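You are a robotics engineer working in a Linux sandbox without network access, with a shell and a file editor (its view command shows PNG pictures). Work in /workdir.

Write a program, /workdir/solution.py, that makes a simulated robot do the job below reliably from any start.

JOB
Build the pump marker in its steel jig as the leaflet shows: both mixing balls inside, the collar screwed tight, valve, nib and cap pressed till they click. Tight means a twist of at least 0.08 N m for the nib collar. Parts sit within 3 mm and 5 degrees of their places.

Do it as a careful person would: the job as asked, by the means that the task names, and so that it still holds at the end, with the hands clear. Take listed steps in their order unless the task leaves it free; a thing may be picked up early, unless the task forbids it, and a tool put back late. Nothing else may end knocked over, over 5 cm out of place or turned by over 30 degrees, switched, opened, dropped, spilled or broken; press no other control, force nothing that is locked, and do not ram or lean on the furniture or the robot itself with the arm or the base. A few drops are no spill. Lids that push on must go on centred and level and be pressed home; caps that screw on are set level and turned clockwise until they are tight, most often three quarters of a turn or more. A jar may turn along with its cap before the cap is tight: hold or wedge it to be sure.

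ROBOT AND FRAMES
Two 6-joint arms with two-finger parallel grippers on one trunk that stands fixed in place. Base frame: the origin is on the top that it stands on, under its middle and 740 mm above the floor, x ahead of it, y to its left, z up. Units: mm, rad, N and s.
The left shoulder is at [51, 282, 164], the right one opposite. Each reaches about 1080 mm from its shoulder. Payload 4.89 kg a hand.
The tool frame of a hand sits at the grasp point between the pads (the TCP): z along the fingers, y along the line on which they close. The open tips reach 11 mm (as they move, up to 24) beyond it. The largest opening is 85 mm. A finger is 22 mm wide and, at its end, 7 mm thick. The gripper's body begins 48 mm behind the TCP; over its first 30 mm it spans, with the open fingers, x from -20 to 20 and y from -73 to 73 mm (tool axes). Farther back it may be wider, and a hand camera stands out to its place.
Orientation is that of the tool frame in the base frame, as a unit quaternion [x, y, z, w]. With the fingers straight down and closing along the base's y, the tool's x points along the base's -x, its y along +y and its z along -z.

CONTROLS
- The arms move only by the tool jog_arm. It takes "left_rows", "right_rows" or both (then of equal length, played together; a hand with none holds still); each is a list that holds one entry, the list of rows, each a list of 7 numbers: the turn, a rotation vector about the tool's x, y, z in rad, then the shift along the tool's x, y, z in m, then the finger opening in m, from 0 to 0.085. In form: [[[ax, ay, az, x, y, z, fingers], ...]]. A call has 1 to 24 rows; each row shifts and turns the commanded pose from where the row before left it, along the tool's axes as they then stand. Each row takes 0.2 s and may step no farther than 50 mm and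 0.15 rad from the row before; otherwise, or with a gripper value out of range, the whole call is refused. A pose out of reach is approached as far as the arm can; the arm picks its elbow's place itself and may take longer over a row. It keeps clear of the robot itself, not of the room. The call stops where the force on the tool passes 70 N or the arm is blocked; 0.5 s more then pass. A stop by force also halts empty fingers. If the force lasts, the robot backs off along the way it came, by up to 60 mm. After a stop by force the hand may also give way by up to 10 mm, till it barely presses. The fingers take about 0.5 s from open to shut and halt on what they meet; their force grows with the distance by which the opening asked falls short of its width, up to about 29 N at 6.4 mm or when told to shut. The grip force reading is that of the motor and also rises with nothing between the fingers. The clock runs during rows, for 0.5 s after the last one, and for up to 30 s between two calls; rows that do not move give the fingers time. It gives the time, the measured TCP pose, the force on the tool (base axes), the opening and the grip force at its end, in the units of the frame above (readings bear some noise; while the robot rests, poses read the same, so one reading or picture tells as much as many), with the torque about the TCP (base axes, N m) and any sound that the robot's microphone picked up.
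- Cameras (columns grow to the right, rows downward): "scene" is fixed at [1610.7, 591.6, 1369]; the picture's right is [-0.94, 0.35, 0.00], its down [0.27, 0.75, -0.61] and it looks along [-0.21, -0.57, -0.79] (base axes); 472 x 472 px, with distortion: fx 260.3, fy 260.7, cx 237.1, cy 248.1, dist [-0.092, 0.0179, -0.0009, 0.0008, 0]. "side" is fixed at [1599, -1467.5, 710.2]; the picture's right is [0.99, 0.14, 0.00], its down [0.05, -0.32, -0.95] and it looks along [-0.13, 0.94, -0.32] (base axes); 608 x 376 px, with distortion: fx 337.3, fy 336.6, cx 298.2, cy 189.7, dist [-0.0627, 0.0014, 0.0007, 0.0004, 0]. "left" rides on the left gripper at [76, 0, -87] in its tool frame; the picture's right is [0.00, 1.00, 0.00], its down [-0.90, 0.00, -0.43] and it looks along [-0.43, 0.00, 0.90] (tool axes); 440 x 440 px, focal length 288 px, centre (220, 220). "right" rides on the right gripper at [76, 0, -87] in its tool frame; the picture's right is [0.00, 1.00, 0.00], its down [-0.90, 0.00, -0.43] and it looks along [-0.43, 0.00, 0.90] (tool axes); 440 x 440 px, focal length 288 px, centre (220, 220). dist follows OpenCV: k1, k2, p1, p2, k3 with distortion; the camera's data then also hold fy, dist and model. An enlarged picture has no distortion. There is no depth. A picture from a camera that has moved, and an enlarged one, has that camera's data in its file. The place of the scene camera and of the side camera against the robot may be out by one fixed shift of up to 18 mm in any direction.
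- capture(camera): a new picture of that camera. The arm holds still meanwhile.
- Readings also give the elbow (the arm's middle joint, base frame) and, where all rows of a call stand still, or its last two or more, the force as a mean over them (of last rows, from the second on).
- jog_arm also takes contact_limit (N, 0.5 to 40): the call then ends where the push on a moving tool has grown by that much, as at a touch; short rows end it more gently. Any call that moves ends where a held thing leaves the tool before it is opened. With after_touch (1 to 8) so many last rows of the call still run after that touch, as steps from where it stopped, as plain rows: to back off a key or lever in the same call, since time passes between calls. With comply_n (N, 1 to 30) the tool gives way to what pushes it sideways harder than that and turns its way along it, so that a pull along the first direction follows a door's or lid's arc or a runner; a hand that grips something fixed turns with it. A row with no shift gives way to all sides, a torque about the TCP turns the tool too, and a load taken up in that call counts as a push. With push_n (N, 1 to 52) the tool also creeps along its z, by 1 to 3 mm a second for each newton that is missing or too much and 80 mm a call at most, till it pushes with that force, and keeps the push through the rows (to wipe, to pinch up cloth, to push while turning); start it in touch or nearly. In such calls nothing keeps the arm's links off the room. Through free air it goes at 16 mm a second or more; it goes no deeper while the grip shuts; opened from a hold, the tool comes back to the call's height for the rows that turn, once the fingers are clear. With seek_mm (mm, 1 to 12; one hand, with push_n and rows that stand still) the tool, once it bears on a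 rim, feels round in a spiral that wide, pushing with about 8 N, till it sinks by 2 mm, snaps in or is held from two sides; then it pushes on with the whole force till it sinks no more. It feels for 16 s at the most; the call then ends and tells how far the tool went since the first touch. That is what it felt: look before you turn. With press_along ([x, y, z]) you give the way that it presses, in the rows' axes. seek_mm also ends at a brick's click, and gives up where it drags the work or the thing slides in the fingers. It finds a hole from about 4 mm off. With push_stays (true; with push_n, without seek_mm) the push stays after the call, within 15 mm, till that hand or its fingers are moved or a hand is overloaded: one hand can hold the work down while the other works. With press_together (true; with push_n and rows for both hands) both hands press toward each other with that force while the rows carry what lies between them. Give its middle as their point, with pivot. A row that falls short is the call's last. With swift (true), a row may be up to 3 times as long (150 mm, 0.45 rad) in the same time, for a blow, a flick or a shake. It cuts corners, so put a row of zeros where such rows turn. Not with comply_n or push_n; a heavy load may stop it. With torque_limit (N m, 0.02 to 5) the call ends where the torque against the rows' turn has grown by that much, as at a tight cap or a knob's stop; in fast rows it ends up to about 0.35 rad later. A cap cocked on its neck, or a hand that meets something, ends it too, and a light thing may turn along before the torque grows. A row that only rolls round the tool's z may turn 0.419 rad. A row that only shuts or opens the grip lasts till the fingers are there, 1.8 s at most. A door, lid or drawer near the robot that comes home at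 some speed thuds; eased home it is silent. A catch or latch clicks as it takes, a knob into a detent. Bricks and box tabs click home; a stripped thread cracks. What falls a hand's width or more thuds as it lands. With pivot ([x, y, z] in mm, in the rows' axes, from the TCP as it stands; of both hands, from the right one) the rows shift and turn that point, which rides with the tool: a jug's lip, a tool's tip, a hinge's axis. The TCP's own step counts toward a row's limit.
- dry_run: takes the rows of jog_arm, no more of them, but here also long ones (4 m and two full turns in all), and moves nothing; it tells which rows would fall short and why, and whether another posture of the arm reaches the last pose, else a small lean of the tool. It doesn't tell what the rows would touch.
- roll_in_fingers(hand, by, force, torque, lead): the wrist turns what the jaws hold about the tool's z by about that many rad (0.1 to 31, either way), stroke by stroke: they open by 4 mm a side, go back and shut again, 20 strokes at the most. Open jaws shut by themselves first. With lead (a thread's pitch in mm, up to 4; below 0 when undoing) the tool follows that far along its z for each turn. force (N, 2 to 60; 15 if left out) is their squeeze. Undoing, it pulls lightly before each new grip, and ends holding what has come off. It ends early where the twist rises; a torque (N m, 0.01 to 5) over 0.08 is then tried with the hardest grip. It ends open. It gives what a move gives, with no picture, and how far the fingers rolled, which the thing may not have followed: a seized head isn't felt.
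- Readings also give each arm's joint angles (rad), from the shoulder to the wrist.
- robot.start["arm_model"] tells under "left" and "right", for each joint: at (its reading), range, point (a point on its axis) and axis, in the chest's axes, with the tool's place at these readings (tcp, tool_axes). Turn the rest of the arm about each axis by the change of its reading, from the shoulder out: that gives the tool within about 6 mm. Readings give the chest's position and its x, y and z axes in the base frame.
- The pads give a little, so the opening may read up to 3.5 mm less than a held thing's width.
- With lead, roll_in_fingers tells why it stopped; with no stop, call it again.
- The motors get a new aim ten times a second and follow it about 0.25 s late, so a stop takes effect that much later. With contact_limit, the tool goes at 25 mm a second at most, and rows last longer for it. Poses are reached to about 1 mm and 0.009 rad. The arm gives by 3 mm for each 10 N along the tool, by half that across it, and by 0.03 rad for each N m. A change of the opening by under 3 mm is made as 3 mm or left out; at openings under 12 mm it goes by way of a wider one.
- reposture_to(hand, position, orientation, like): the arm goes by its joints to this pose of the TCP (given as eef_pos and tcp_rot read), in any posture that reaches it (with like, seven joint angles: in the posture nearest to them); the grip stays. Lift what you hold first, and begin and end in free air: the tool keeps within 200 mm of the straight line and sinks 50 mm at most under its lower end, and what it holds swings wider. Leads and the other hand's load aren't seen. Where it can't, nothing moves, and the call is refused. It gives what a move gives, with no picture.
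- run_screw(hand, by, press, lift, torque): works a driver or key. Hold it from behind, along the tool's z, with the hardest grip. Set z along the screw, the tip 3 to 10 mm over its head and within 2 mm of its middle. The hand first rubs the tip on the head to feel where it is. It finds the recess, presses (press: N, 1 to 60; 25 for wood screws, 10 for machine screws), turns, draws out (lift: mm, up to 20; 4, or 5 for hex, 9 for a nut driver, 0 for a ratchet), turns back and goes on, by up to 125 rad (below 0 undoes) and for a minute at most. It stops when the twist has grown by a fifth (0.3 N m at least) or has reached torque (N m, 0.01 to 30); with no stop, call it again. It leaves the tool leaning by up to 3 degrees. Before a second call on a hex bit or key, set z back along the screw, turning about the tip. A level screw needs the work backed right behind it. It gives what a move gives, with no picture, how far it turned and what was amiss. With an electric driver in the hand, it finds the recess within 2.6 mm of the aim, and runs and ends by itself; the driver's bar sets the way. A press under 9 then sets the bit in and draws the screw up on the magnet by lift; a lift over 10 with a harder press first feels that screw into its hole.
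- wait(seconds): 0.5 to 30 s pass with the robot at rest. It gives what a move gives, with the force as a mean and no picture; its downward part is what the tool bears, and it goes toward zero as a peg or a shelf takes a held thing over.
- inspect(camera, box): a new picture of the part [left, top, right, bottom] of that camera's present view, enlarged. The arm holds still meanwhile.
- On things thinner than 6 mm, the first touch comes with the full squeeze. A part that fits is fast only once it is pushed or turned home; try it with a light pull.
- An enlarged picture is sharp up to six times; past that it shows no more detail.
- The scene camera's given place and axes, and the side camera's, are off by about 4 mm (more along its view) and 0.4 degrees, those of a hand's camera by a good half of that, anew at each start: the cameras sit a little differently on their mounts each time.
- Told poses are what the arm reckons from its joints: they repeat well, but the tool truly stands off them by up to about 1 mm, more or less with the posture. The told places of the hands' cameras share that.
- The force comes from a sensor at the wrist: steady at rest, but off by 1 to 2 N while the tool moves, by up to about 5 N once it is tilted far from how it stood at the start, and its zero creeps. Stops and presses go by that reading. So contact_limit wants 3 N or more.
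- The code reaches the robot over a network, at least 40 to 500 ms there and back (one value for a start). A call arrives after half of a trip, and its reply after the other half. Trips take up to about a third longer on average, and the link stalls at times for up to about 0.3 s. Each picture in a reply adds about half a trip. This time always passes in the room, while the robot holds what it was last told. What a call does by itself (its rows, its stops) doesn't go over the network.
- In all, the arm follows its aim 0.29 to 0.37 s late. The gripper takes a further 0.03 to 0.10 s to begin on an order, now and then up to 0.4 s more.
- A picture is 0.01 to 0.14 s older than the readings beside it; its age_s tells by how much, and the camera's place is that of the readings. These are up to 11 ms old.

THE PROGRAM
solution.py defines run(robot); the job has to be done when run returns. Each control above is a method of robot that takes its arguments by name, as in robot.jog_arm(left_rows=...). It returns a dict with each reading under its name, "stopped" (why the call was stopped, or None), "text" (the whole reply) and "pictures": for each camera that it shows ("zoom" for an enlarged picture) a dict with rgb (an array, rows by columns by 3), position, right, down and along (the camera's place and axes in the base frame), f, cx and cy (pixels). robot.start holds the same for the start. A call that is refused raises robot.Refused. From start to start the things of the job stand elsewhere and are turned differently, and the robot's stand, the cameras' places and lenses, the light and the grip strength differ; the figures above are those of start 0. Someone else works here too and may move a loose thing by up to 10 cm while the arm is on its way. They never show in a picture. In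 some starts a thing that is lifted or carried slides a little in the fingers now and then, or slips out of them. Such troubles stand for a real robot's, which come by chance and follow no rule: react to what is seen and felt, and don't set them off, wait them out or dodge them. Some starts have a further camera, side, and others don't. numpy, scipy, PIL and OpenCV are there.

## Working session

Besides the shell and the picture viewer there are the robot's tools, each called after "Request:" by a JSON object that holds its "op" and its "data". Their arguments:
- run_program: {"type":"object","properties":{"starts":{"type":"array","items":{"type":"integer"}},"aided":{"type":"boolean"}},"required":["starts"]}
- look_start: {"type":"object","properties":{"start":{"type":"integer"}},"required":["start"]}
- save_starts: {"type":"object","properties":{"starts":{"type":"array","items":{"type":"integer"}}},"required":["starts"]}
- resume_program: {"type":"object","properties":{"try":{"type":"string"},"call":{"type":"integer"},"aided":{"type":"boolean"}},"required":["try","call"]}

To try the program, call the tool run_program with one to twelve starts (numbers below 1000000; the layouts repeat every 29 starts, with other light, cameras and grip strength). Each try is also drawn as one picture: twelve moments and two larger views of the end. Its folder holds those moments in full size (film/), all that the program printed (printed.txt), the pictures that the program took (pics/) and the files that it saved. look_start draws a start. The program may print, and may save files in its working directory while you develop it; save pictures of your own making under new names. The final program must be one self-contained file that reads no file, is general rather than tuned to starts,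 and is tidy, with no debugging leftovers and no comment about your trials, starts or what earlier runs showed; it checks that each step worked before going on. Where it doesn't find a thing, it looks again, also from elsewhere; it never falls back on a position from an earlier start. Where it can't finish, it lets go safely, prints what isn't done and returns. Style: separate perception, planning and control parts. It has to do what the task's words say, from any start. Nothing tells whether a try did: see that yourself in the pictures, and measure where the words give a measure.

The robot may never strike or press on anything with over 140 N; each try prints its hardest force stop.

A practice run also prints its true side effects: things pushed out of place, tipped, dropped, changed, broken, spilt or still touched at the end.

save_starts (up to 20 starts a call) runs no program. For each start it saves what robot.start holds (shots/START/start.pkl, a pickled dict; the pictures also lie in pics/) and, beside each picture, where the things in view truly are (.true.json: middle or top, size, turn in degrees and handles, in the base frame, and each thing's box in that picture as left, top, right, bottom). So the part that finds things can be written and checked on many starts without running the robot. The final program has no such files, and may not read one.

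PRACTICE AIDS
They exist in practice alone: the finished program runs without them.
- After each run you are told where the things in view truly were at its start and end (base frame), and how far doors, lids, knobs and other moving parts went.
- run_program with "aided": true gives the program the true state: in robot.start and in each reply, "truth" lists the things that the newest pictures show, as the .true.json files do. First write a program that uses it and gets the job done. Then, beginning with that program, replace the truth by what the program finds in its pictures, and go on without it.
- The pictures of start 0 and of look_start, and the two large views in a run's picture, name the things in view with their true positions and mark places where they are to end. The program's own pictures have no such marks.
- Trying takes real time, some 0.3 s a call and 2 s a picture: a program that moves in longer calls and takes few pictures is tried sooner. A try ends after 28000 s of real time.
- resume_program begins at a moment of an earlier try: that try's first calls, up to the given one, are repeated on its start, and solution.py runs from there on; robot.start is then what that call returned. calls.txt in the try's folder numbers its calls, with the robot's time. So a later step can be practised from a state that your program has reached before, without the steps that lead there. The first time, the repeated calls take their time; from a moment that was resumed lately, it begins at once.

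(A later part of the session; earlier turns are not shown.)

View /workdir/v/a.png

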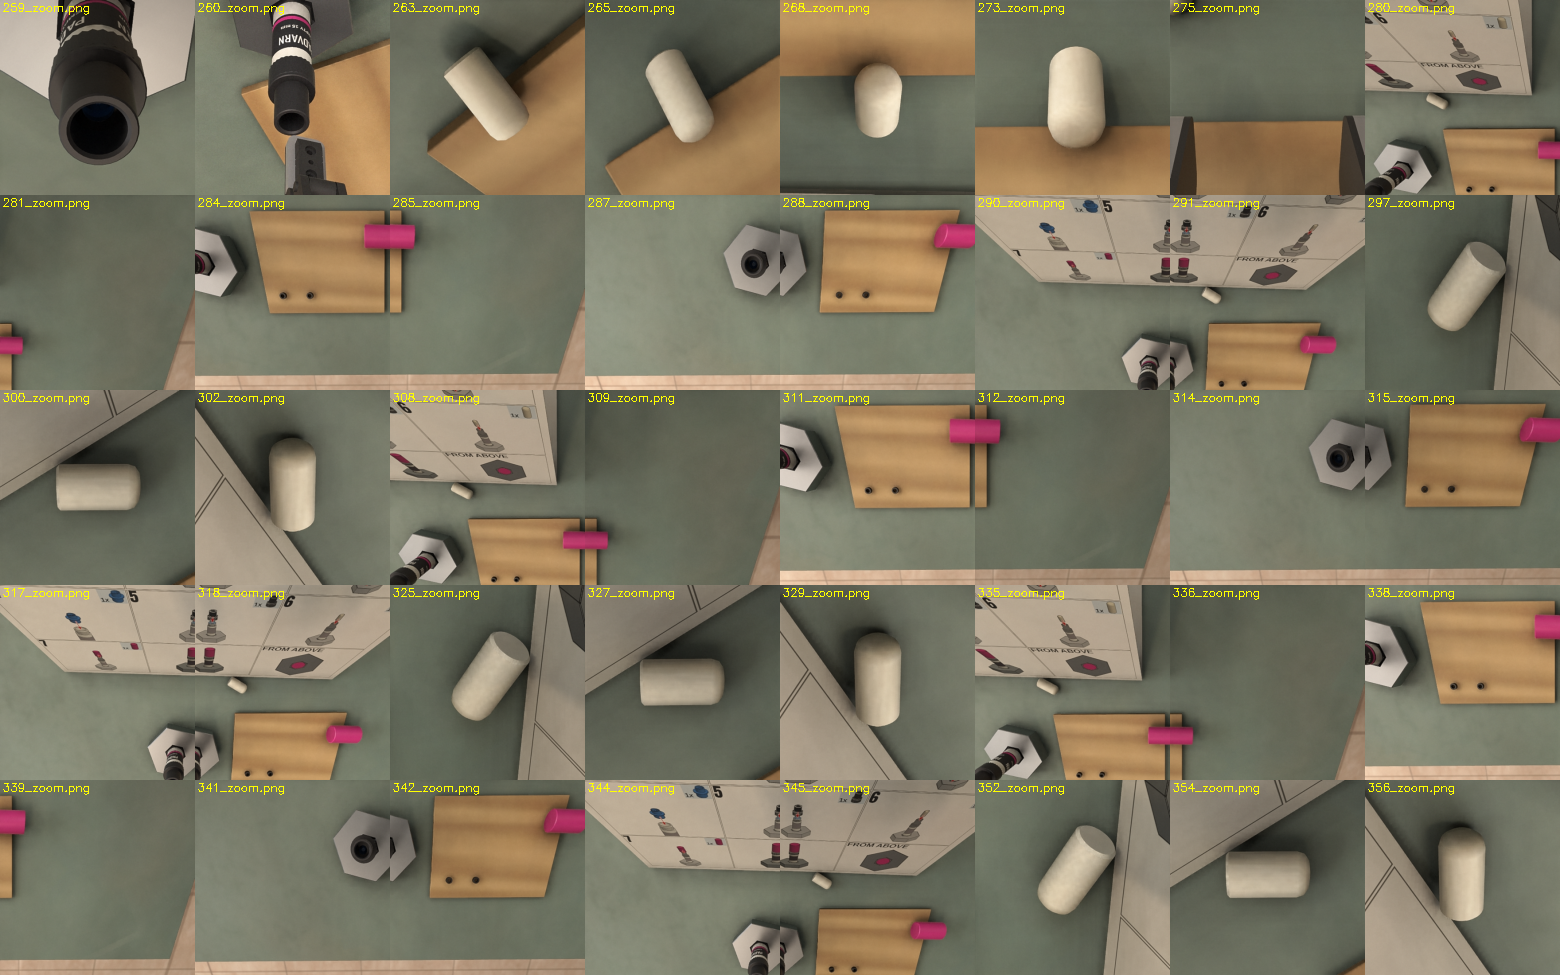

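```bash
cd /workdir && ls && wc -l src/* && cat src/60_job*
```

```text
bak
build.py
dev.py
dev_shape.py
dev_shape2.py
dev_shape3.py
devhooks.py
devlib.py
e.py
exp1.py
exp10.py
exp11.py
exp12.py
exp13.py
exp2.py
exp3.py
exp4.py
exp5.py
exp6.py
exp7.py
exp8.py
exp9.py
exp_common.py
inj1.py
lg.sh
lib0.py
lint.py
mk.py
mont.py
p.py
par.sh
pics
runs
shots
show_truth.py
sm.sh
solution.py
src
start0
sub.py
t.py
t10.py
t11.py
t12.py
t13.py
t14.py
t15.py
t16.py
t17.py
t18.py
t19.py
t2.py
t20.py
t21.py
t22.py
t3.py
t4.py
t5.py
t6.py
t7.py
t8.py
t9.py
trace.py
v
   131 src/00_base.py
   276 src/10_shapes.py
   189 src/20_fit.py
   292 src/22_search.py
    36 src/24_survey.py
    50 src/26_calibrate.py
    96 src/28_measure.py
   242 src/40_arm.py
   222 src/45_grasp.py
    71 src/47_regrasp.py
    55 src/48_looks.py
   174 src/50_control.py
    27 src/55_camera.py
   213 src/57_scout.py
   347 src/60_job.py
  2421 total


# ======================================================================================================
# The job
# ======================================================================================================

@dataclass(frozen=True)
class Step:
    """One part of the marker. Heights are those of its foot over the bench."""
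    shape: Shape
    words: str
    entered: float      # under this it is guided by the part below
    rest: float         # here it comes to rest by itself
    home: float         # here it sits in the finished marker
    early: float        # it may be let go this far over its rest
    fixing: str = ""


STEPS = [Step(BARREL, "barrel in the jig", 20.0, 6.0, 6.0, 8.0),
         Step(BALL, "first ball in the barrel", 108.0, 101.0, 10.0, 6.0),
         Step(BALL, "second ball in the barrel", 108.0, 101.0, 20.0, 6.0),
         Step(VALVE, "valve pressed in", 104.4, 100.5, 92.8, 1.5, "press"),
         Step(COLLAR, "collar screwed tight", 101.5, 97.6, 91.5, 3.0, "screw"),
         Step(NIB, "nib pressed in", 130.0, 122.0, 120.8, 3.0, "press"),
         Step(CAP, "cap pressed on", 125.0, 111.5, 110.5, 8.0, "press")]

ATTEMPTS = 9
WORKING_OPENING = 45.0
HARDEST_PRESS = 55.0
THREAD_PITCH = 3.0
TIGHT_TWIST = 0.16


class Builder:
    """Puts the marker together, step by step."""

    def __init__(self, robot):
        self.robot, self.world = robot, World()
        self.arm = Arm(robot, self.world)
        self.scout = Scout(robot, self.arm, self.world)
        self.brought = None         # the step whose part was last known to be at the stack
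        self.balls_let_in = 0

    def seat(self, step, foot):
        """The pose of the step's part on the stack's axis, with its foot at this height."""
        return self.world.stack[0].pose @ shift(z=foot + (step.shape.length - JIG.length) / 2)

    def goal(self, step):
        return Goal(self.seat(step, step.rest), step.early)

    def height(self, point):
        return point[2] - self.world.stack[0].foot[2]

    def off_axis(self, point):
        return float(np.linalg.norm((point - self.world.stack[0].position)[:2]))

    def take(self, part, grasp, goal):
        """Closes in on a part, looking on the way whether it is still there, and sets off with it toward the goal."""
        start, *stations, last = [inverse(part.pose) @ pose for pose in grasp.way_in()]
        LOG("  take", part.shape.name, grasp.pose[:3, 3], grasp.pose[:3, 2], grasp.pose[:3, 0], grasp.width, grasp.opening, grasp.cramped)  #DEV
        try:
            self.arm.grip(grasp.opening)
            self.arm.go(part.pose @ start)
            self.scout.track(part)
            for station in stations + [last, last]:
                if self.arm.move([part.pose @ station], step=5, feel=5):
                    if apart(self.arm.pose, part.pose @ last)[0] > 3:
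                        raise Trouble(f"the hand met something on its way to the {part.shape.name}")
                    self.arm.move([self.arm.aim @ shift(z=-1.5)])
                    self.scout.track(part)
                    break
                if self.scout.track(part) < 1.5 and station is last:
                    break
            self.arm.grasp(part, grasp)
        except Trouble:
            self.world.failed_grasps.append(grasp.pose)
            self.arm.withdraw()
            self.world.forget(part)
            raise
        way = plan_lift(self.world, replace(grasp, pose=self.arm.aim), self.arm.load_points(), goal.pose[:3, 3])
        LOG("  lift", [p[:3, 3].round().tolist() for p in way])  #DEV
        self.arm.move(way, step=15)

    def lay_down(self, rest=None):
        """Puts the held part down, at the given Goal if the hand can."""
        load, width = self.arm.load, self.arm.load_width
        release = rest and plan_release(self.world, load.shape, load.pose, width, [rest])
        release = release or plan_set_down(self.world, load, width)
        LOG("  lay", release.pose[:3, 3], release.pose[:3, 2])  #DEV
        self.arm.go(raised(release.pose, 30))
        self.arm.move([raised(release.pose, -2)], step=2, feel=4)
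        self.world.things.append(self.arm.let_go(release.opening))
        self.brought = None

    def secure(self, step):
        """Lays the step's part down in a safe place if it teeters."""
        part = self.scout.locate(step.shape)
        self.scout.look_round(part)
        plan = teeters(part, self.world.one(BOARD)) and plan_regrasp(self.world, part, [self.goal(step)])
        if plan:
            self.take(part, *plan)
            self.lay_down(plan[1])

    def fetch(self, step):
        """Gets the step's part into the hand so that it can be put on the stack; lays it down anew if need be."""
        if self.arm.load is not None:
            return
        self.brought = None
        for _ in range(4):
            part = self.scout.locate(step.shape)
            self.scout.look_round(part)
            plan = plan_fetch(self.world, part, self.goal(step))
            if plan is None:
                self.world.forget(part)
                break
            grasp, rest = plan
            self.take(part, grasp, rest or self.goal(step))
            if rest is None:
                return
            self.lay_down(rest)
        raise Trouble(f"the {step.shape.name} lies where the fingers can't take it")

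    def hover(self, step, gap, arrived=True):
        """How to leave the held part on the stack, and the pose from which to do it, `gap` over the stack."""
        load, width = self.arm.load, self.arm.load_width

        def extra_cost(pose):
            return 4 * apart(self.arm.aim, pose)[1] if arrived else blindness(self.world, pose, load, width)

        release = plan_release(self.world, load.shape, load.pose, width, [self.goal(step)], extra_cost=extra_cost)
        if release is None:
            raise Trouble(f"the {load.shape.name} sits badly in the fingers")
        foot = Thing(load.shape, release.pose @ load.pose).foot[2]
        return release, raised(release.pose, self.world.stack_top() + gap - foot)

    def line_up(self, step):
        """Brings the held part right over the stack, first from high enough for a part that has slid down."""
        self.arm.go(self.hover(step, 40, arrived=False)[1])
        close = False
        for _ in range(6):
            self.scout.measure_load()
            part = self.arm.carried()
            LOG("   line", (part.foot - self.world.stack[0].position)[:2], part.foot[2], np.degrees(part.axis[:2]), TRUTH(self, part))  #DEV
            upright = step.shape is BALL or angle_between(part.axis, UP) < 0.025
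            if close and upright and self.off_axis(part.foot) < 0.9:
                return
            if part.foot[2] < self.world.stack_top() + 2:
                self.arm.move([raised(self.arm.aim, self.world.stack_top() + 6 - part.foot[2])], step=10)
            close = not self.arm.move([self.hover(step, 6)[1]], step=10, feel=6)
            if not close:
                self.arm.move([raised(self.arm.aim, 25)], step=10)
        if not close:
            raise Trouble(f"the {step.shape.name} keeps meeting something over the stack")

    def feel_for_socket(self):
        """Turns the six-sided barrel to and fro while it is pushed on the socket's rim, till it sinks in."""
        arm, jig = self.arm, self.world.stack[0].pose
        for angle in [0.04] * 5 + [-0.04] * 10:
            if arm.pose[2, 3] - arm.aim[2, 3] < 1.5:
                return
            arm.jog([inverse(arm.aim) @ jig @ spin(angle) @ inverse(jig) @ arm.aim])
            LOG("   feel", angle, arm.pose[2, 3], arm.aim[2, 3], arm.force)  #DEV

    def insert(self, step):
        """Lowers the held part till it rests; gives the opening that lets it go, or None if it met a rim."""
        release, over = self.hover(step, 3)
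        self.arm.move([over], step=2, feel=4)
        touched = self.arm.move([raised(release.pose, 0 if step.shape is BALL else -2)], step=1.5, feel=4)
        LOG("   down", touched, self.arm.carried().foot - self.world.stack[0].position * [1, 1, 0], self.arm.force, TRUTH(self, self.arm.carried()))  #DEV
        if touched and (step.shape is VALVE or self.height(self.arm.carried().foot) > step.entered):
            self.arm.push(3)
            if step.shape.six_sided:
                self.feel_for_socket()
            self.arm.relax()
            LOG("   pushed", self.arm.carried().foot[2], self.arm.force)  #DEV
            if self.height(self.arm.carried().foot) > step.entered:
                self.arm.move([raised(self.arm.aim, release.pose[2, 3] - 2 - self.arm.aim[2, 3])], step=1.5, feel=4)
                LOG("   down again", self.arm.carried().foot[2], self.arm.force)  #DEV
        if self.height(self.arm.carried().foot) <= step.entered:
            return release.opening
        self.arm.move([raised(over, 10)], step=5)
        return None

    def place(self, step):
        """Leaves the held part on the stack; gives it as it was left."""
        self.brought = step
        for _ in range(3):
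            self.scout.watch_stack()
            self.line_up(step)
            opening = self.insert(step)
            if opening is not None:
                self.arm.heard = ""
                return self.arm.let_go(opening)
        raise Trouble(f"the {step.shape.name} does not go into its place")

    def stand_over(self, height, opening):
        """Brings the fingers, straight down and this far open, to a height over the stack."""
        pose = upright_pose(self.world, self.world.stack[0].position * [1, 1, 0] + UP * height, opening)
        if pose is None:
            raise Trouble("there is no room for the hand over the jig")
        self.arm.go(pose)
        self.arm.grip(opening)

    def inspect_top(self, step, foot, highest):
        """Tells whether the step's part sits straight on the stack, with its foot at most so high; then it joins it."""
        for known in [thing for thing in self.world.things if thing.shape is step.shape]:
            self.world.forget(known)
        expected = Thing(step.shape, self.seat(step, foot))
        self.world.things.append(expected)
        self.stand_over(expected.top[2] + 38, WORKING_OPENING)
        self.world.forget(expected)
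        part = self.scout.measure_top(expected)
        if part is None or self.height(part.foot) < step.home - 3:
            return False
        LOG("  top", step.shape.name, part.foot - self.world.stack[0].position * [1, 1, 0], np.degrees(part.axis[:2]), part.score, TRUTH(self, part))  #DEV
        self.world.things.append(part)
        if self.off_axis(part.foot) < 1.8 and angle_between(part.axis, UP) < 0.12 and self.height(part.foot) <= highest:
            self.world.stack.append(part)
        return part in self.world.stack

    def press(self, step):
        """Presses the stack's top part with the shut fingertips till it clicks."""
        arm, part = self.arm, self.world.stack[-1]
        arm.grip(0)
        above, zero = arm.aim, arm.force[2]
        onto = frame(above[:3, :3], part.top + UP * tip_depth(0))
        arm.move([raised(onto, 5)], step=5, feel=4)
        if not arm.move([raised(onto, step.home - self.height(part.foot) - 5)], step=1.5, feel=4):
            arm.move([above])
            raise Trouble(f"the fingertips did not meet the {step.shape.name}")
        while "snap" not in arm.heard and arm.force[2] - zero < HARDEST_PRESS and apart(arm.aim, onto)[0] < 45:
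            arm.push(1.5)
            LOG("    press", arm.pose[2, 3] - tip_depth(0), arm.force[2] - zero)  #DEV
        arm.push(1.5)
        foot = self.height(arm.pose[:3, 3]) - tip_depth(0) - step.shape.length
        LOG("  pressed", foot, step.home, arm.heard, arm.force[2] - zero)  #DEV
        arm.move([above], step=10)
        if foot > step.home + (2.5 if "snap" in arm.heard else 0.7):
            raise Trouble(f"the {step.shape.name} did not click home")

    @contextlib.contextmanager
    def fingers_round(self, part):
        """Has the open fingers round the neck of a part on the stack, and lifts them off again afterwards."""
        low, _, radius = part.shape.holds[-1]
        round_it = frame(self.arm.aim[:3, :3], part.foot + UP * (low + 5 + tip_depth(2 * radius)))
        if self.arm.move([raised(round_it, 28), round_it], step=5, feel=5):
            raise Trouble(f"the fingers did not get round the {part.shape.name}")
        yield
        self.arm.grip(WORKING_OPENING)
        self.arm.move([raised(self.arm.aim, 45)], step=10)

    def screw(self, step):
        """Screws the stack's top part on and tries the twist. If it binds before it is down, it is undone again."""
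        arm, turned, tight = self.arm, 0.0, False
        with self.fingers_round(self.world.stack[-1]):
            while not tight and turned < 25:
                rolled, resisted = arm.roll(6.0, THREAD_PITCH, 0.12)
                turned += max(rolled, 1.0)
                LOG("   rolled", rolled, resisted, arm.pose[:3, 3], arm.force, arm.torque)  #DEV
                if resisted:
                    opening = arm.opening
                    arm.grip(0)
                    tight = arm.twist(TIGHT_TWIST)
                    arm.relax()
                    arm.grip(opening)
        down = self.inspect_top(step, step.home, step.home + 2.5)
        if tight and not down and self.world.one(step.shape) is not None:
            with self.fingers_round(self.world.one(step.shape)):
                arm.roll(-turned - 2, -THREAD_PITCH, 2 * TIGHT_TWIST)
        if not (tight and down):
            raise Trouble(f"the {step.shape.name} is not screwed tight")

    def drop_ball(self, step):
        """Lets a ball into the barrel. It must be heard to land or be seen inside, or else lie nowhere on the bench."""
        needed = sum(earlier.shape is BALL for earlier in STEPS[:STEPS.index(step) + 1])
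        if self.brought is step and self.arm.load is None and self.scout.balls_inside() >= needed:
            return
        try:
            self.fetch(step)
        except Missing:
            if max(self.balls_let_in, self.scout.balls_inside()) >= needed:
                return
            raise
        self.place(step)
        self.balls_let_in += 1
        LOG("  ball", self.arm.heard, self.scout.balls_inside())  #DEV
        if "thud" not in self.arm.heard and self.scout.balls_inside() < needed:
            raise Trouble("the ball is not to be seen in the barrel")

    def mount(self, step):
        """Sets a part on the stack, unless it already sits there, and fixes it."""
        if not (self.brought is step and self.arm.load is None and self.inspect_top(step, step.rest, step.entered)):
            self.fetch(step)
            foot = self.height(self.place(step).foot)
            if not self.inspect_top(step, min(foot, step.rest + 1), step.entered):
                raise Trouble(f"the {step.shape.name} does not sit straight on the stack")
        if step.fixing:
            getattr(self, step.fixing)(step)
        self.world.stack[-1].pose = self.seat(step, step.home)

    def free_hand(self):
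        """Puts down what the hand holds and gets clear of the things."""
        if self.arm.load is not None:
            with contextlib.suppress(Trouble):
                self.lay_down()
        self.arm.withdraw()

    def persist(self, action, *arguments):
        """Tries an action again and again till it works; a vain search of the whole bench counts threefold."""
        attempts, at_stack = 0, False
        while True:
            try:
                if at_stack:
                    self.scout.find_stack()
                return action(*arguments)
            except (Trouble, self.robot.Refused) as trouble:
                LOG("TROUBLE", str(trouble), TRUTH(self))  #DEV
                at_stack = self.brought is not None
                self.free_hand()
                attempts += 3 if isinstance(trouble, Missing) else 1
                if attempts >= ATTEMPTS:
                    raise

    def build(self, steps):
        """Does the steps in their order, and takes each one that is done off the list."""
        self.persist(self.scout.begin, [step.shape for step in steps])
        for step in steps:
            if any(teeters(part, self.world.one(BOARD)) for part in self.world.loose(step.shape)):
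                self.persist(self.secure, step)
        while steps:
            LOG("STEP", steps[0].words, self.arm.reply["time"], NOW())  #DEV
            self.persist(self.drop_ball if steps[0].shape is BALL else self.mount, steps[0])
            if steps[0].shape is BALL:
                self.scout.wanted.remove(BALL)
            steps.pop(0)


def run(robot):
    builder, steps = Builder(robot), list(STEPS)
    try:
        builder.build(steps)
    except (Trouble, robot.Refused) as trouble:
        print(f"Stopped, because {trouble}. Not done: {', '.join(step.words for step in steps)}.")
    else:
        print("The marker is built.")
    builder.free_hand()
    LOG("END", builder.arm.reply["time"], NOW())  #DEV
```

```bash
cd /workdir && cat src/00_base.py src/10_shapes.py
```

```text
"""Builds the pump marker in its steel jig.

The left hand does the work; its camera finds every part by fitting a model of the part's edges to
enlarged pictures. Lengths are in mm, angles in rad; a pose is a 4 x 4 matrix in the base frame.

The file has six parts: geometry, models of the things, perception, planning, control, and the job itself.
"""
import collections
import contextlib
import copy
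import functools
import itertools
import math
from dataclasses import dataclass, replace

import cv2
import numpy as np
from scipy import ndimage
from scipy.spatial.transform import Rotation


# ======================================================================================================
# Geometry
# ======================================================================================================

UP = np.array([0.0, 0.0, 1.0])


def unit(v):
    v = np.asarray(v, float)
    return v / np.maximum(np.linalg.norm(v, axis=-1, keepdims=True), 1e-12)


def turn(vector):
    return cv2.Rodrigues(np.asarray(vector, float))[0]


def turn_vector(rotation):
    return Rotation.from_matrix(rotation[:3, :3]).as_rotvec()


def frame(rotation=np.eye(3), position=(0.0, 0.0, 0.0)):
    pose = np.eye(4)
    pose[:3, :3], pose[:3, 3] = rotation, position
    return pose


def shift(x=0.0, y=0.0, z=0.0):
    return frame(position=(x, y, z))


def spin(angle):
    return frame(turn(UP * angle))


def inverse(pose):
    return np.linalg.inv(pose)


def carry(pose, points):
    return np.asarray(points, float) @ pose[:3, :3].T + pose[:3, 3]


def heading(angle):
    return np.array([math.cos(angle), math.sin(angle), 0.0])


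def bearing(vector):
    return math.atan2(vector[1], vector[0])


def angle_between(a, b):
    return math.acos(float(np.clip(unit(a) @ unit(b), -1, 1)))


def wrap(angle, period=2 * math.pi):
    return (angle + period / 2) % period - period / 2


def tipped(tilt, towards):
    """The rotation that tips the z axis by `tilt` towards the given compass angle."""
    return turn(UP * towards) @ turn([0, tilt, 0])


def aligning(a, b):
    """The smallest rotation that takes direction a to direction b."""
    axis = np.cross(a, b)
    return turn(unit(axis) * angle_between(a, b)) if np.linalg.norm(axis) > 1e-9 else np.eye(3)


def nudged(pose, twist):
    """The pose moved in its own axes by twist = (x, y, z, turn about x, y, z)."""
    return pose @ frame(turn(twist[3:6]), twist[:3])


def between(a, b, share):
    """The pose that lies this share of the straight way from a to b."""
    return frame(a[:3, :3] @ turn(share * turn_vector(inverse(a) @ b)), a[:3, 3] + share * (b[:3, 3] - a[:3, 3]))


def apart(a, b):
    """The distance and the angle between two poses."""
    return float(np.linalg.norm(a[:3, 3] - b[:3, 3])), float(np.linalg.norm(turn_vector(inverse(a) @ b)))


def raised(pose, height):
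    return shift(z=height) @ pose


def downward(position, yaw=0.0):
    """The pose of the tool with its fingers straight down."""
    return frame(turn(UP * yaw) @ np.diag([-1.0, 1.0, -1.0]), position)


def box_distance(points, low, high):
    """Signed distance of points from a box that is aligned with the axes."""
    beyond = np.maximum(np.asarray(low) - points, points - np.asarray(high))
    return np.linalg.norm(np.maximum(beyond, 0), axis=-1) + np.minimum(beyond.max(axis=-1), 0)


def segment_distance(points, a, b):
    share = np.clip((points - a) @ (b - a) / ((b - a) @ (b - a)), 0, 1)
    return np.linalg.norm(points - a - np.outer(share, b - a), axis=-1)


def box_points(low, high, gap):
    axes = [np.linspace(a, b, 2 + int((b - a) / gap)) for a, b in zip(low, high)]
    grid = np.stack(np.meshgrid(*axes, indexing="ij"), axis=-1)
    shell = np.ones(grid.shape[:3], bool)
    shell[1:-1, 1:-1, 1:-1] = False
    return grid[shell]


# ======================================================================================================
# Models of the things
# ======================================================================================================

class Lathe:
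    """A round or six-sided solid about z. Its profile (r, z) runs outwards, up, and back inwards.

    Each point of the profile makes a rim, save the `plain` ones; `smooth` ones show only against the background.
    """

    CELL = 0.1
    RIM = 3.0

    def __init__(self, profile, six_sided=False, plain=(), smooth=()):
        self.profile = np.array(profile, float)
        self.six_sided, self.smooth = six_sided, smooth
        self.rims = [point for i, point in enumerate(self.profile) if point[0] > 0 and i not in plain + smooth]
        self.low = self.profile[:, 1].min() - self.RIM
        size = (self.profile.max(axis=0) + self.RIM - [0, self.low]) / self.CELL
        solid = np.zeros((int(size[1]) + 1, int(size[0]) + 1), np.uint8)
        cv2.fillPoly(solid, [np.round((self.profile - [0, self.low]) / self.CELL).astype(np.int32)], 1)
        self.depth = (ndimage.distance_transform_edt(solid) * self.CELL).astype(np.float32)

    def radius_of(self, points):
        x, y = np.abs(points[..., 0]), np.abs(points[..., 1])
        return np.maximum(x, 0.5 * x + 0.8660254 * y) if self.six_sided else np.hypot(x, y)

    def contains(self, points):
        rows = np.clip((points[..., 2] - self.low) / self.CELL + 0.5, 0, self.depth.shape[0] - 1).astype(int)
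        columns = np.minimum(self.radius_of(points) / self.CELL + 0.5, self.depth.shape[1] - 1).astype(int)
        return self.depth[rows, columns] > 2.5 * self.CELL

    def corners(self, r, z, count=24):
        if self.six_sided:
            count, r = 6, r / 0.8660254
        angles = (np.arange(count) + 0.5) * 2 * math.pi / count
        return np.c_[r * np.cos(angles), r * np.sin(angles), np.full(count, z)]

    def ring(self, r, z, gap):
        """Points and tangents round the solid at one point of its profile."""
        if self.six_sided:
            ends = self.corners(r, z)
            return join(line_samples(a, b, gap) for a, b in zip(ends, np.roll(ends, -1, axis=0)))
        points = self.corners(r, z, max(8, int(2 * math.pi * r / gap)))
        return points, np.c_[-points[:, 1], points[:, 0], np.zeros(len(points))] / r

    def flanks(self, eye, gap):
        """Points and tangents of the other edges: a hexagon's corners, or where a round wall turns away."""
        lines = []
        for i in self.smooth:
            points, tangents = self.ring(*self.profile[i], gap)
            out, up = ((eye - points) * unit(points * [1, 1, 0])).sum(axis=1), eye[2] - points[:, 2]
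            (r0, z0), (r1, z1) = np.diff(self.profile[i - 1:i + 2], axis=0)
            turning = (z0 * out - r0 * up) * (z1 * out - r1 * up) < 0
            lines.append((points[turning], tangents[turning]))
        for (r0, z0), (r1, z1) in zip(self.profile[:-1], self.profile[1:]):
            if math.hypot(r1 - r0, z1 - z0) < 0.7 * gap or z0 == z1 or max(r0, r1) <= 0:
                continue
            if self.six_sided:
                lines += [line_samples(a, b, gap) for a, b in zip(self.corners(r0, z0), self.corners(r1, z1))]
            elif z1 > z0:
                cosine = (r0 + (r1 - r0) * (eye[2] - z0) / (z1 - z0)) / max(math.hypot(eye[0], eye[1]), 1e-6)
                for side in (-1, 1) if abs(cosine) < 1 else ():
                    out = heading(bearing(eye) + side * math.acos(cosine))
                    lines.append(line_samples(out * r0 + UP * z0, out * r1 + UP * z1, gap))
        return lines


def line_samples(a, b, gap):
    count = max(1, int(np.linalg.norm(b - a) / gap))
    return a + np.outer((np.arange(count) + 0.5) / count, b - a), np.tile(unit(b - a), (count, 1))


def join(pieces):
    return tuple(np.concatenate(column) for column in zip(*pieces))


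class Shape:
    """A thing made of lathes. Its frame is at its middle, with z up as it sits in the finished marker.

    `bands` give its outside coarsely, from the foot upwards, as (from z, to z, radius, paint). `holds` are the
    walls that the fingers may take, as (from z, to z, radius). `rests` are the tilts in degrees at which it can
    lie or stand by itself, `leans` those at which it may be propped against something.
    """

    def __init__(self, name, lathes, bands, holds=(), rests=(0,), leans=()):
        self.name, self.bands, self.holds = name, bands, holds
        self.rests, self.leans = list(np.radians(rests)), list(np.radians(leans))
        self.length = max(lathe.profile[:, 1].max() for lathe in lathes)
        self.radius = max(lathe.profile[:, 0].max() / (0.8660254 if lathe.six_sided else 1) for lathe in lathes)
        self.reach = math.hypot(self.length / 2, self.radius)
        self.lathes = lathes
        self.six_sided = any(lathe.six_sided for lathe in lathes)
        self.foot = UP * self.length / 2
        self.warp = np.eye(3)
        self._rims = {}
        steps = np.cumsum(np.minimum(0.4 * 1.15 ** np.arange(120), 2.0))
        self._steps = steps[steps < 2 * self.reach].astype(np.float32)
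        self.band_corners = [(np.vstack([lathes[0 if i == 0 else -1].corners(radius, z, 16) for z in (low, high)])
                              - self.foot, paint) for i, (low, high, radius, paint) in enumerate(bands)]
        self.coarse_skin = self.skin(6.0)[0]

    def squeezed(self, across, width):
        """The shape as the fingers hold it if it is soft: narrowed to this width along the direction `across`."""
        other = copy.copy(self)
        other.warp = np.eye(3) - (1 - width / (2 * self.radius)) * np.outer(across, across)
        return other

    def contains(self, points):
        return np.any([lathe.contains(points + self.foot) for lathe in self.lathes], axis=0)

    def distance(self, points):
        """Signed distance of points from the bands."""
        z = points[..., 2] + self.length / 2
        nearest = np.inf
        for i, (low, high, radius, _) in enumerate(self.bands):
            out = self.lathes[0 if i == 0 else -1].radius_of(points) - radius
            up = np.maximum(low - z, z - high)
            nearest = np.minimum(nearest, np.hypot(np.maximum(out, 0), np.maximum(up, 0))
                                 + np.minimum(np.maximum(out, up), 0))
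        return nearest

    def skin(self, gap=4.0):
        """Points on the outside of the bands, with the index of each point's band."""
        return join((ring, np.full(len(ring), i))
                    for i, (low, high, radius, _) in enumerate(self.bands)
                    for z in np.linspace(low, high, 2 + int((high - low) / gap))
                    for ring in [self.lathes[0 if i == 0 else -1].ring(radius, z, gap)[0] - self.foot])

    def hides(self, points, eye):
        """Which of the points the thing itself hides from the eye (both in the thing's frame)."""
        rays = points[:, None] + unit(eye - points)[:, None] * self._steps[None, :, None]
        return self.contains(rays).any(axis=1)

    def edges(self, eye, gap):
        """Points and tangents of the edges that the eye sees, about `gap` apart."""
        gap, eye = 1.25 ** round(math.log(gap, 1.25)), np.linalg.solve(self.warp, eye)
        if gap not in self._rims:
            self._rims[gap] = join(lathe.ring(r, z, gap) for lathe in self.lathes for r, z in lathe.rims)
        points, tangents = join([self._rims[gap]] + [line for lathe in self.lathes
                                                     for line in lathe.flanks(eye + self.foot, gap)])
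        points = points - self.foot
        seen = ~self.hides(points, eye)
        return points[seen] @ self.warp, tangents[seen] @ self.warp


class Sphere(Shape):
    def __init__(self, name, radius):
        angles = np.linspace(0, math.pi, 25)
        super().__init__(name, [Lathe(np.c_[radius * np.sin(angles), radius * (1 - np.cos(angles))])],
                         [(0, 2 * radius, radius, "steel")], holds=[(radius - 0.3, radius + 0.3, radius)])
        self.reach = radius
        self.band_corners = [(self.skin(3.0)[0], "steel")]

    def distance(self, points):
        return np.linalg.norm(points, axis=-1) - self.radius

    def skin(self, gap=4.0):
        points = unit(box_points([-self.radius] * 3, [self.radius] * 3, gap)) * self.radius
        return np.vstack([points, -UP * self.radius]), np.zeros(len(points) + 1, int)

    def edges(self, eye, gap):
        points, tangents = self.lathes[0].ring(self.radius, 0.0, gap)
        facing = aligning(UP, unit(eye))
        return points @ facing.T, tangents @ facing.T


class Outline:
    """A flat thing that is known by the border of one face."""

    def __init__(self, name, corners):
        self.name = name
        self.corners = np.array(corners, float)
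        self.reach = float(np.linalg.norm(self.corners, axis=1).max())

    def edges(self, eye, gap):
        return join(line_samples(a, b, gap) for a, b in zip(self.corners, np.roll(self.corners, -1, axis=0)))


JIG = Shape("jig", [Lathe([(0, 0), (45, 0), (45, 29), (44, 30), (16.85, 30), (14.85, 28), (14.85, 6), (0, 6)],
                          six_sided=True)], [(0, 30, 45, "steel")])
BARREL = Shape("barrel", [
    Lathe([(0, 0), (13.4, 0), (14.45, 1), (14.45, 25.6), (0, 25.6)], six_sided=True, plain=(1,)),
    Lathe([(0, 25), (14.15, 25), (14.15, 25.6), (14.15, 39.8), (14.15, 42), (14.15, 45.6), (14.15, 76.1), (14.15, 85),
           (12.2, 85), (12.2, 99), (10.1, 99), (9.4, 98), (9.4, 25.3), (0, 25.3)], plain=(1, 8, 11, 12))],
    [(0, 25.6, 14.45, "black"), (25.6, 39.8, 14.15, "white"), (39.8, 47, 14.15, "pink"), (47, 76.1, 14.15, "black"),
     (76.1, 85, 14.15, "white"), (85, 99, 12.5, "white")], holds=[(26.5, 85, 14.15)], rests=(0, 90), leans=(65,))
BALL = Sphere("ball", 6.0)
VALVE = Shape("valve", [Lathe([(0, 0), (7.9, 0), (9.05, 1.4), (9.05, 12.2), (12.1, 12.2), (12.1, 14.3), (7.45, 14.3),
                               (7.45, 22.4), (6.1, 22.4), (6.1, 16.5), (2, 16.5), (2, 21), (0, 21)], plain=(2, 9, 10))],
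              [(0, 12.2, 9.05, "blue"), (12.2, 14.3, 12.1, "blue"), (14.3, 22.4, 7.45, "blue")],
              holds=[(1.4, 12.2, 9.05), (12.2, 14.3, 12.1), (14.3, 22.4, 7.45)], rests=(0, 74, 118, 180))
COLLAR = Shape("collar", [Lathe([(13.7, 0), (15.5, 0), (15.85, 0.5), (15.85, 16.7), (15.85, 19.2), (11.35, 19.2),
                                 (11.35, 45), (9.2, 45), (8.3, 44), (8.3, 16.5), (13, 16.5), (13, 1), (13.7, 0)],
                                plain=(2, 8, 9, 10, 11, 12))],
               [(0, 19.2, 15.85, "black"), (19.2, 45, 11.35, "black")],
               holds=[(0.5, 19.2, 15.85), (19.2, 45, 11.35)], rests=(0, 100, 180))
NIB = Shape("nib", [Lathe([(0, 0), (7, 0), (8, 0.9), (8, 27.2), (7.3, 29.7), (5.3, 31.4), (2.4, 32), (0, 32)],
                          smooth=(3, 4, 5, 6))],
            [(0, 28, 8, "white"), (28, 32, 7.3, "white")], holds=[(1, 27, 8)], rests=(0, 90))
CAP = Shape("cap", [Lathe([(13, 0), (15.4, 0), (15.4, 47.2), (14.6, 48), (0, 48), (0, 46), (11.6, 46), (11.6, 1.4),
                           (13, 0)], plain=(6, 8))], [(0, 48, 15.4, "pink")], holds=[(0, 47, 15.4)], rests=(0, 90, 180))

BOARD_TOP = 8.0
BOARD = Outline("board", [(x, y, BOARD_TOP) for x, y in ((-75, -100), (75, -100), (75, 100), (-75, 100))])
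RING = Shape("ring", [Lathe([(0, 0), (5, 0), (5, 7), (0, 7)])], [(0, 7, 5, "black")])
RING_PLACES = [(44.0, -65.0, BOARD_TOP + 3.5), (44.0, -22.5, BOARD_TOP + 3.5)]
LEAFLET_LEAN = 0.5
LEAFLET_HEIGHT, LEAFLET_DEPTH = 265.0, 193.0
LEAFLET = Outline("leaflet", [(-z * math.tan(LEAFLET_LEAN), y, z) for y, z in
                              ((-210, 0), (210, 0), (210, LEAFLET_HEIGHT), (-210, LEAFLET_HEIGHT))])


# The hand, in the tool's frame.
CAMERA_MOUNT = frame(turn([0, -0.445, 0]) @ turn(UP * math.pi / 2), (75.7, 0.0, -87.0))
PAD_HALF_WIDTH, PAD_LENGTH = 11.0, 37.5


def tip_depth(opening):
    """How far the fingertips reach beyond the TCP."""
    return 24 - 57.15 + math.sqrt(57.15 ** 2 - (opening / 2 - 6.2) ** 2)


def finger_boxes(opening):
    tip, half = tip_depth(opening), opening / 2
    one = [((-PAD_HALF_WIDTH, half, tip - PAD_LENGTH), (PAD_HALF_WIDTH, half + 7, tip)),
           ((-7.5, half + 7, tip - PAD_LENGTH), (7.5, half + 14, tip - 7)),
           ((-15, half, tip - 50), (15, half + 21, tip - PAD_LENGTH)),
           ((-18, max(half - 8, min(half, 9)), -48), (18, min(half + 43, 75), tip - 45))]
    return one + [((low[0], -high[1], low[2]), (high[0], -low[1], high[2])) for low, high in one]


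BODY_BOXES = [((-20, -73, -103), (20, 73, -48)), ((-38, -38, -160), (38, 38, -100)),
              ((-56, -22, -125), (-30, 22, -84)), ((60, -15, -120), (100, 15, -84)), ((37, -6, -130), (75, 6, -105))]
WRIST_BOX = ((-55, -55, -300), (55, 55, -150))
OTHER_HAND = Outline("right hand", [(0, 0, -300), (100, 75, 0)])


@dataclass(eq=False)
class Thing:
    shape: object
    pose: np.ndarray
    score: float = 0.0

    @property
    def position(self):
        return self.pose[:3, 3]

    @property
    def axis(self):
        return self.pose[:3, 2]

    @property
    def foot(self):
        return carry(self.pose, -self.shape.foot)

    @property
    def top(self):
        return carry(self.pose, self.shape.foot)

    def distance(self, points):
        """Signed distance of points (base frame) from the thing."""
        local = carry(inverse(self.pose), points)
        if self.shape is BOARD:
            return box_distance(local, BOARD.corners[0] - 30 * UP, BOARD.corners[2])
        if self.shape is OTHER_HAND:
            return np.min([box_distance(local, *box) for box in finger_boxes(85) + BODY_BOXES + [WRIST_BOX]], axis=0)
        if self.shape is LEAFLET:
            face = local @ [math.cos(LEAFLET_LEAN), 0, math.sin(LEAFLET_LEAN)]
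            back = (local + [LEAFLET_DEPTH, 0, 0]) @ [-0.985, 0, 0.175]
            tent = np.maximum.reduce([face, back, local[..., 2] - LEAFLET_HEIGHT])
            walls = np.maximum(tent, np.minimum(-tent - 8, local[..., 2] - 2))
            return box_distance(np.stack([walls, local[..., 1]], axis=-1), (-np.inf, -211), (0, 211))
        return self.shape.distance(local)
```

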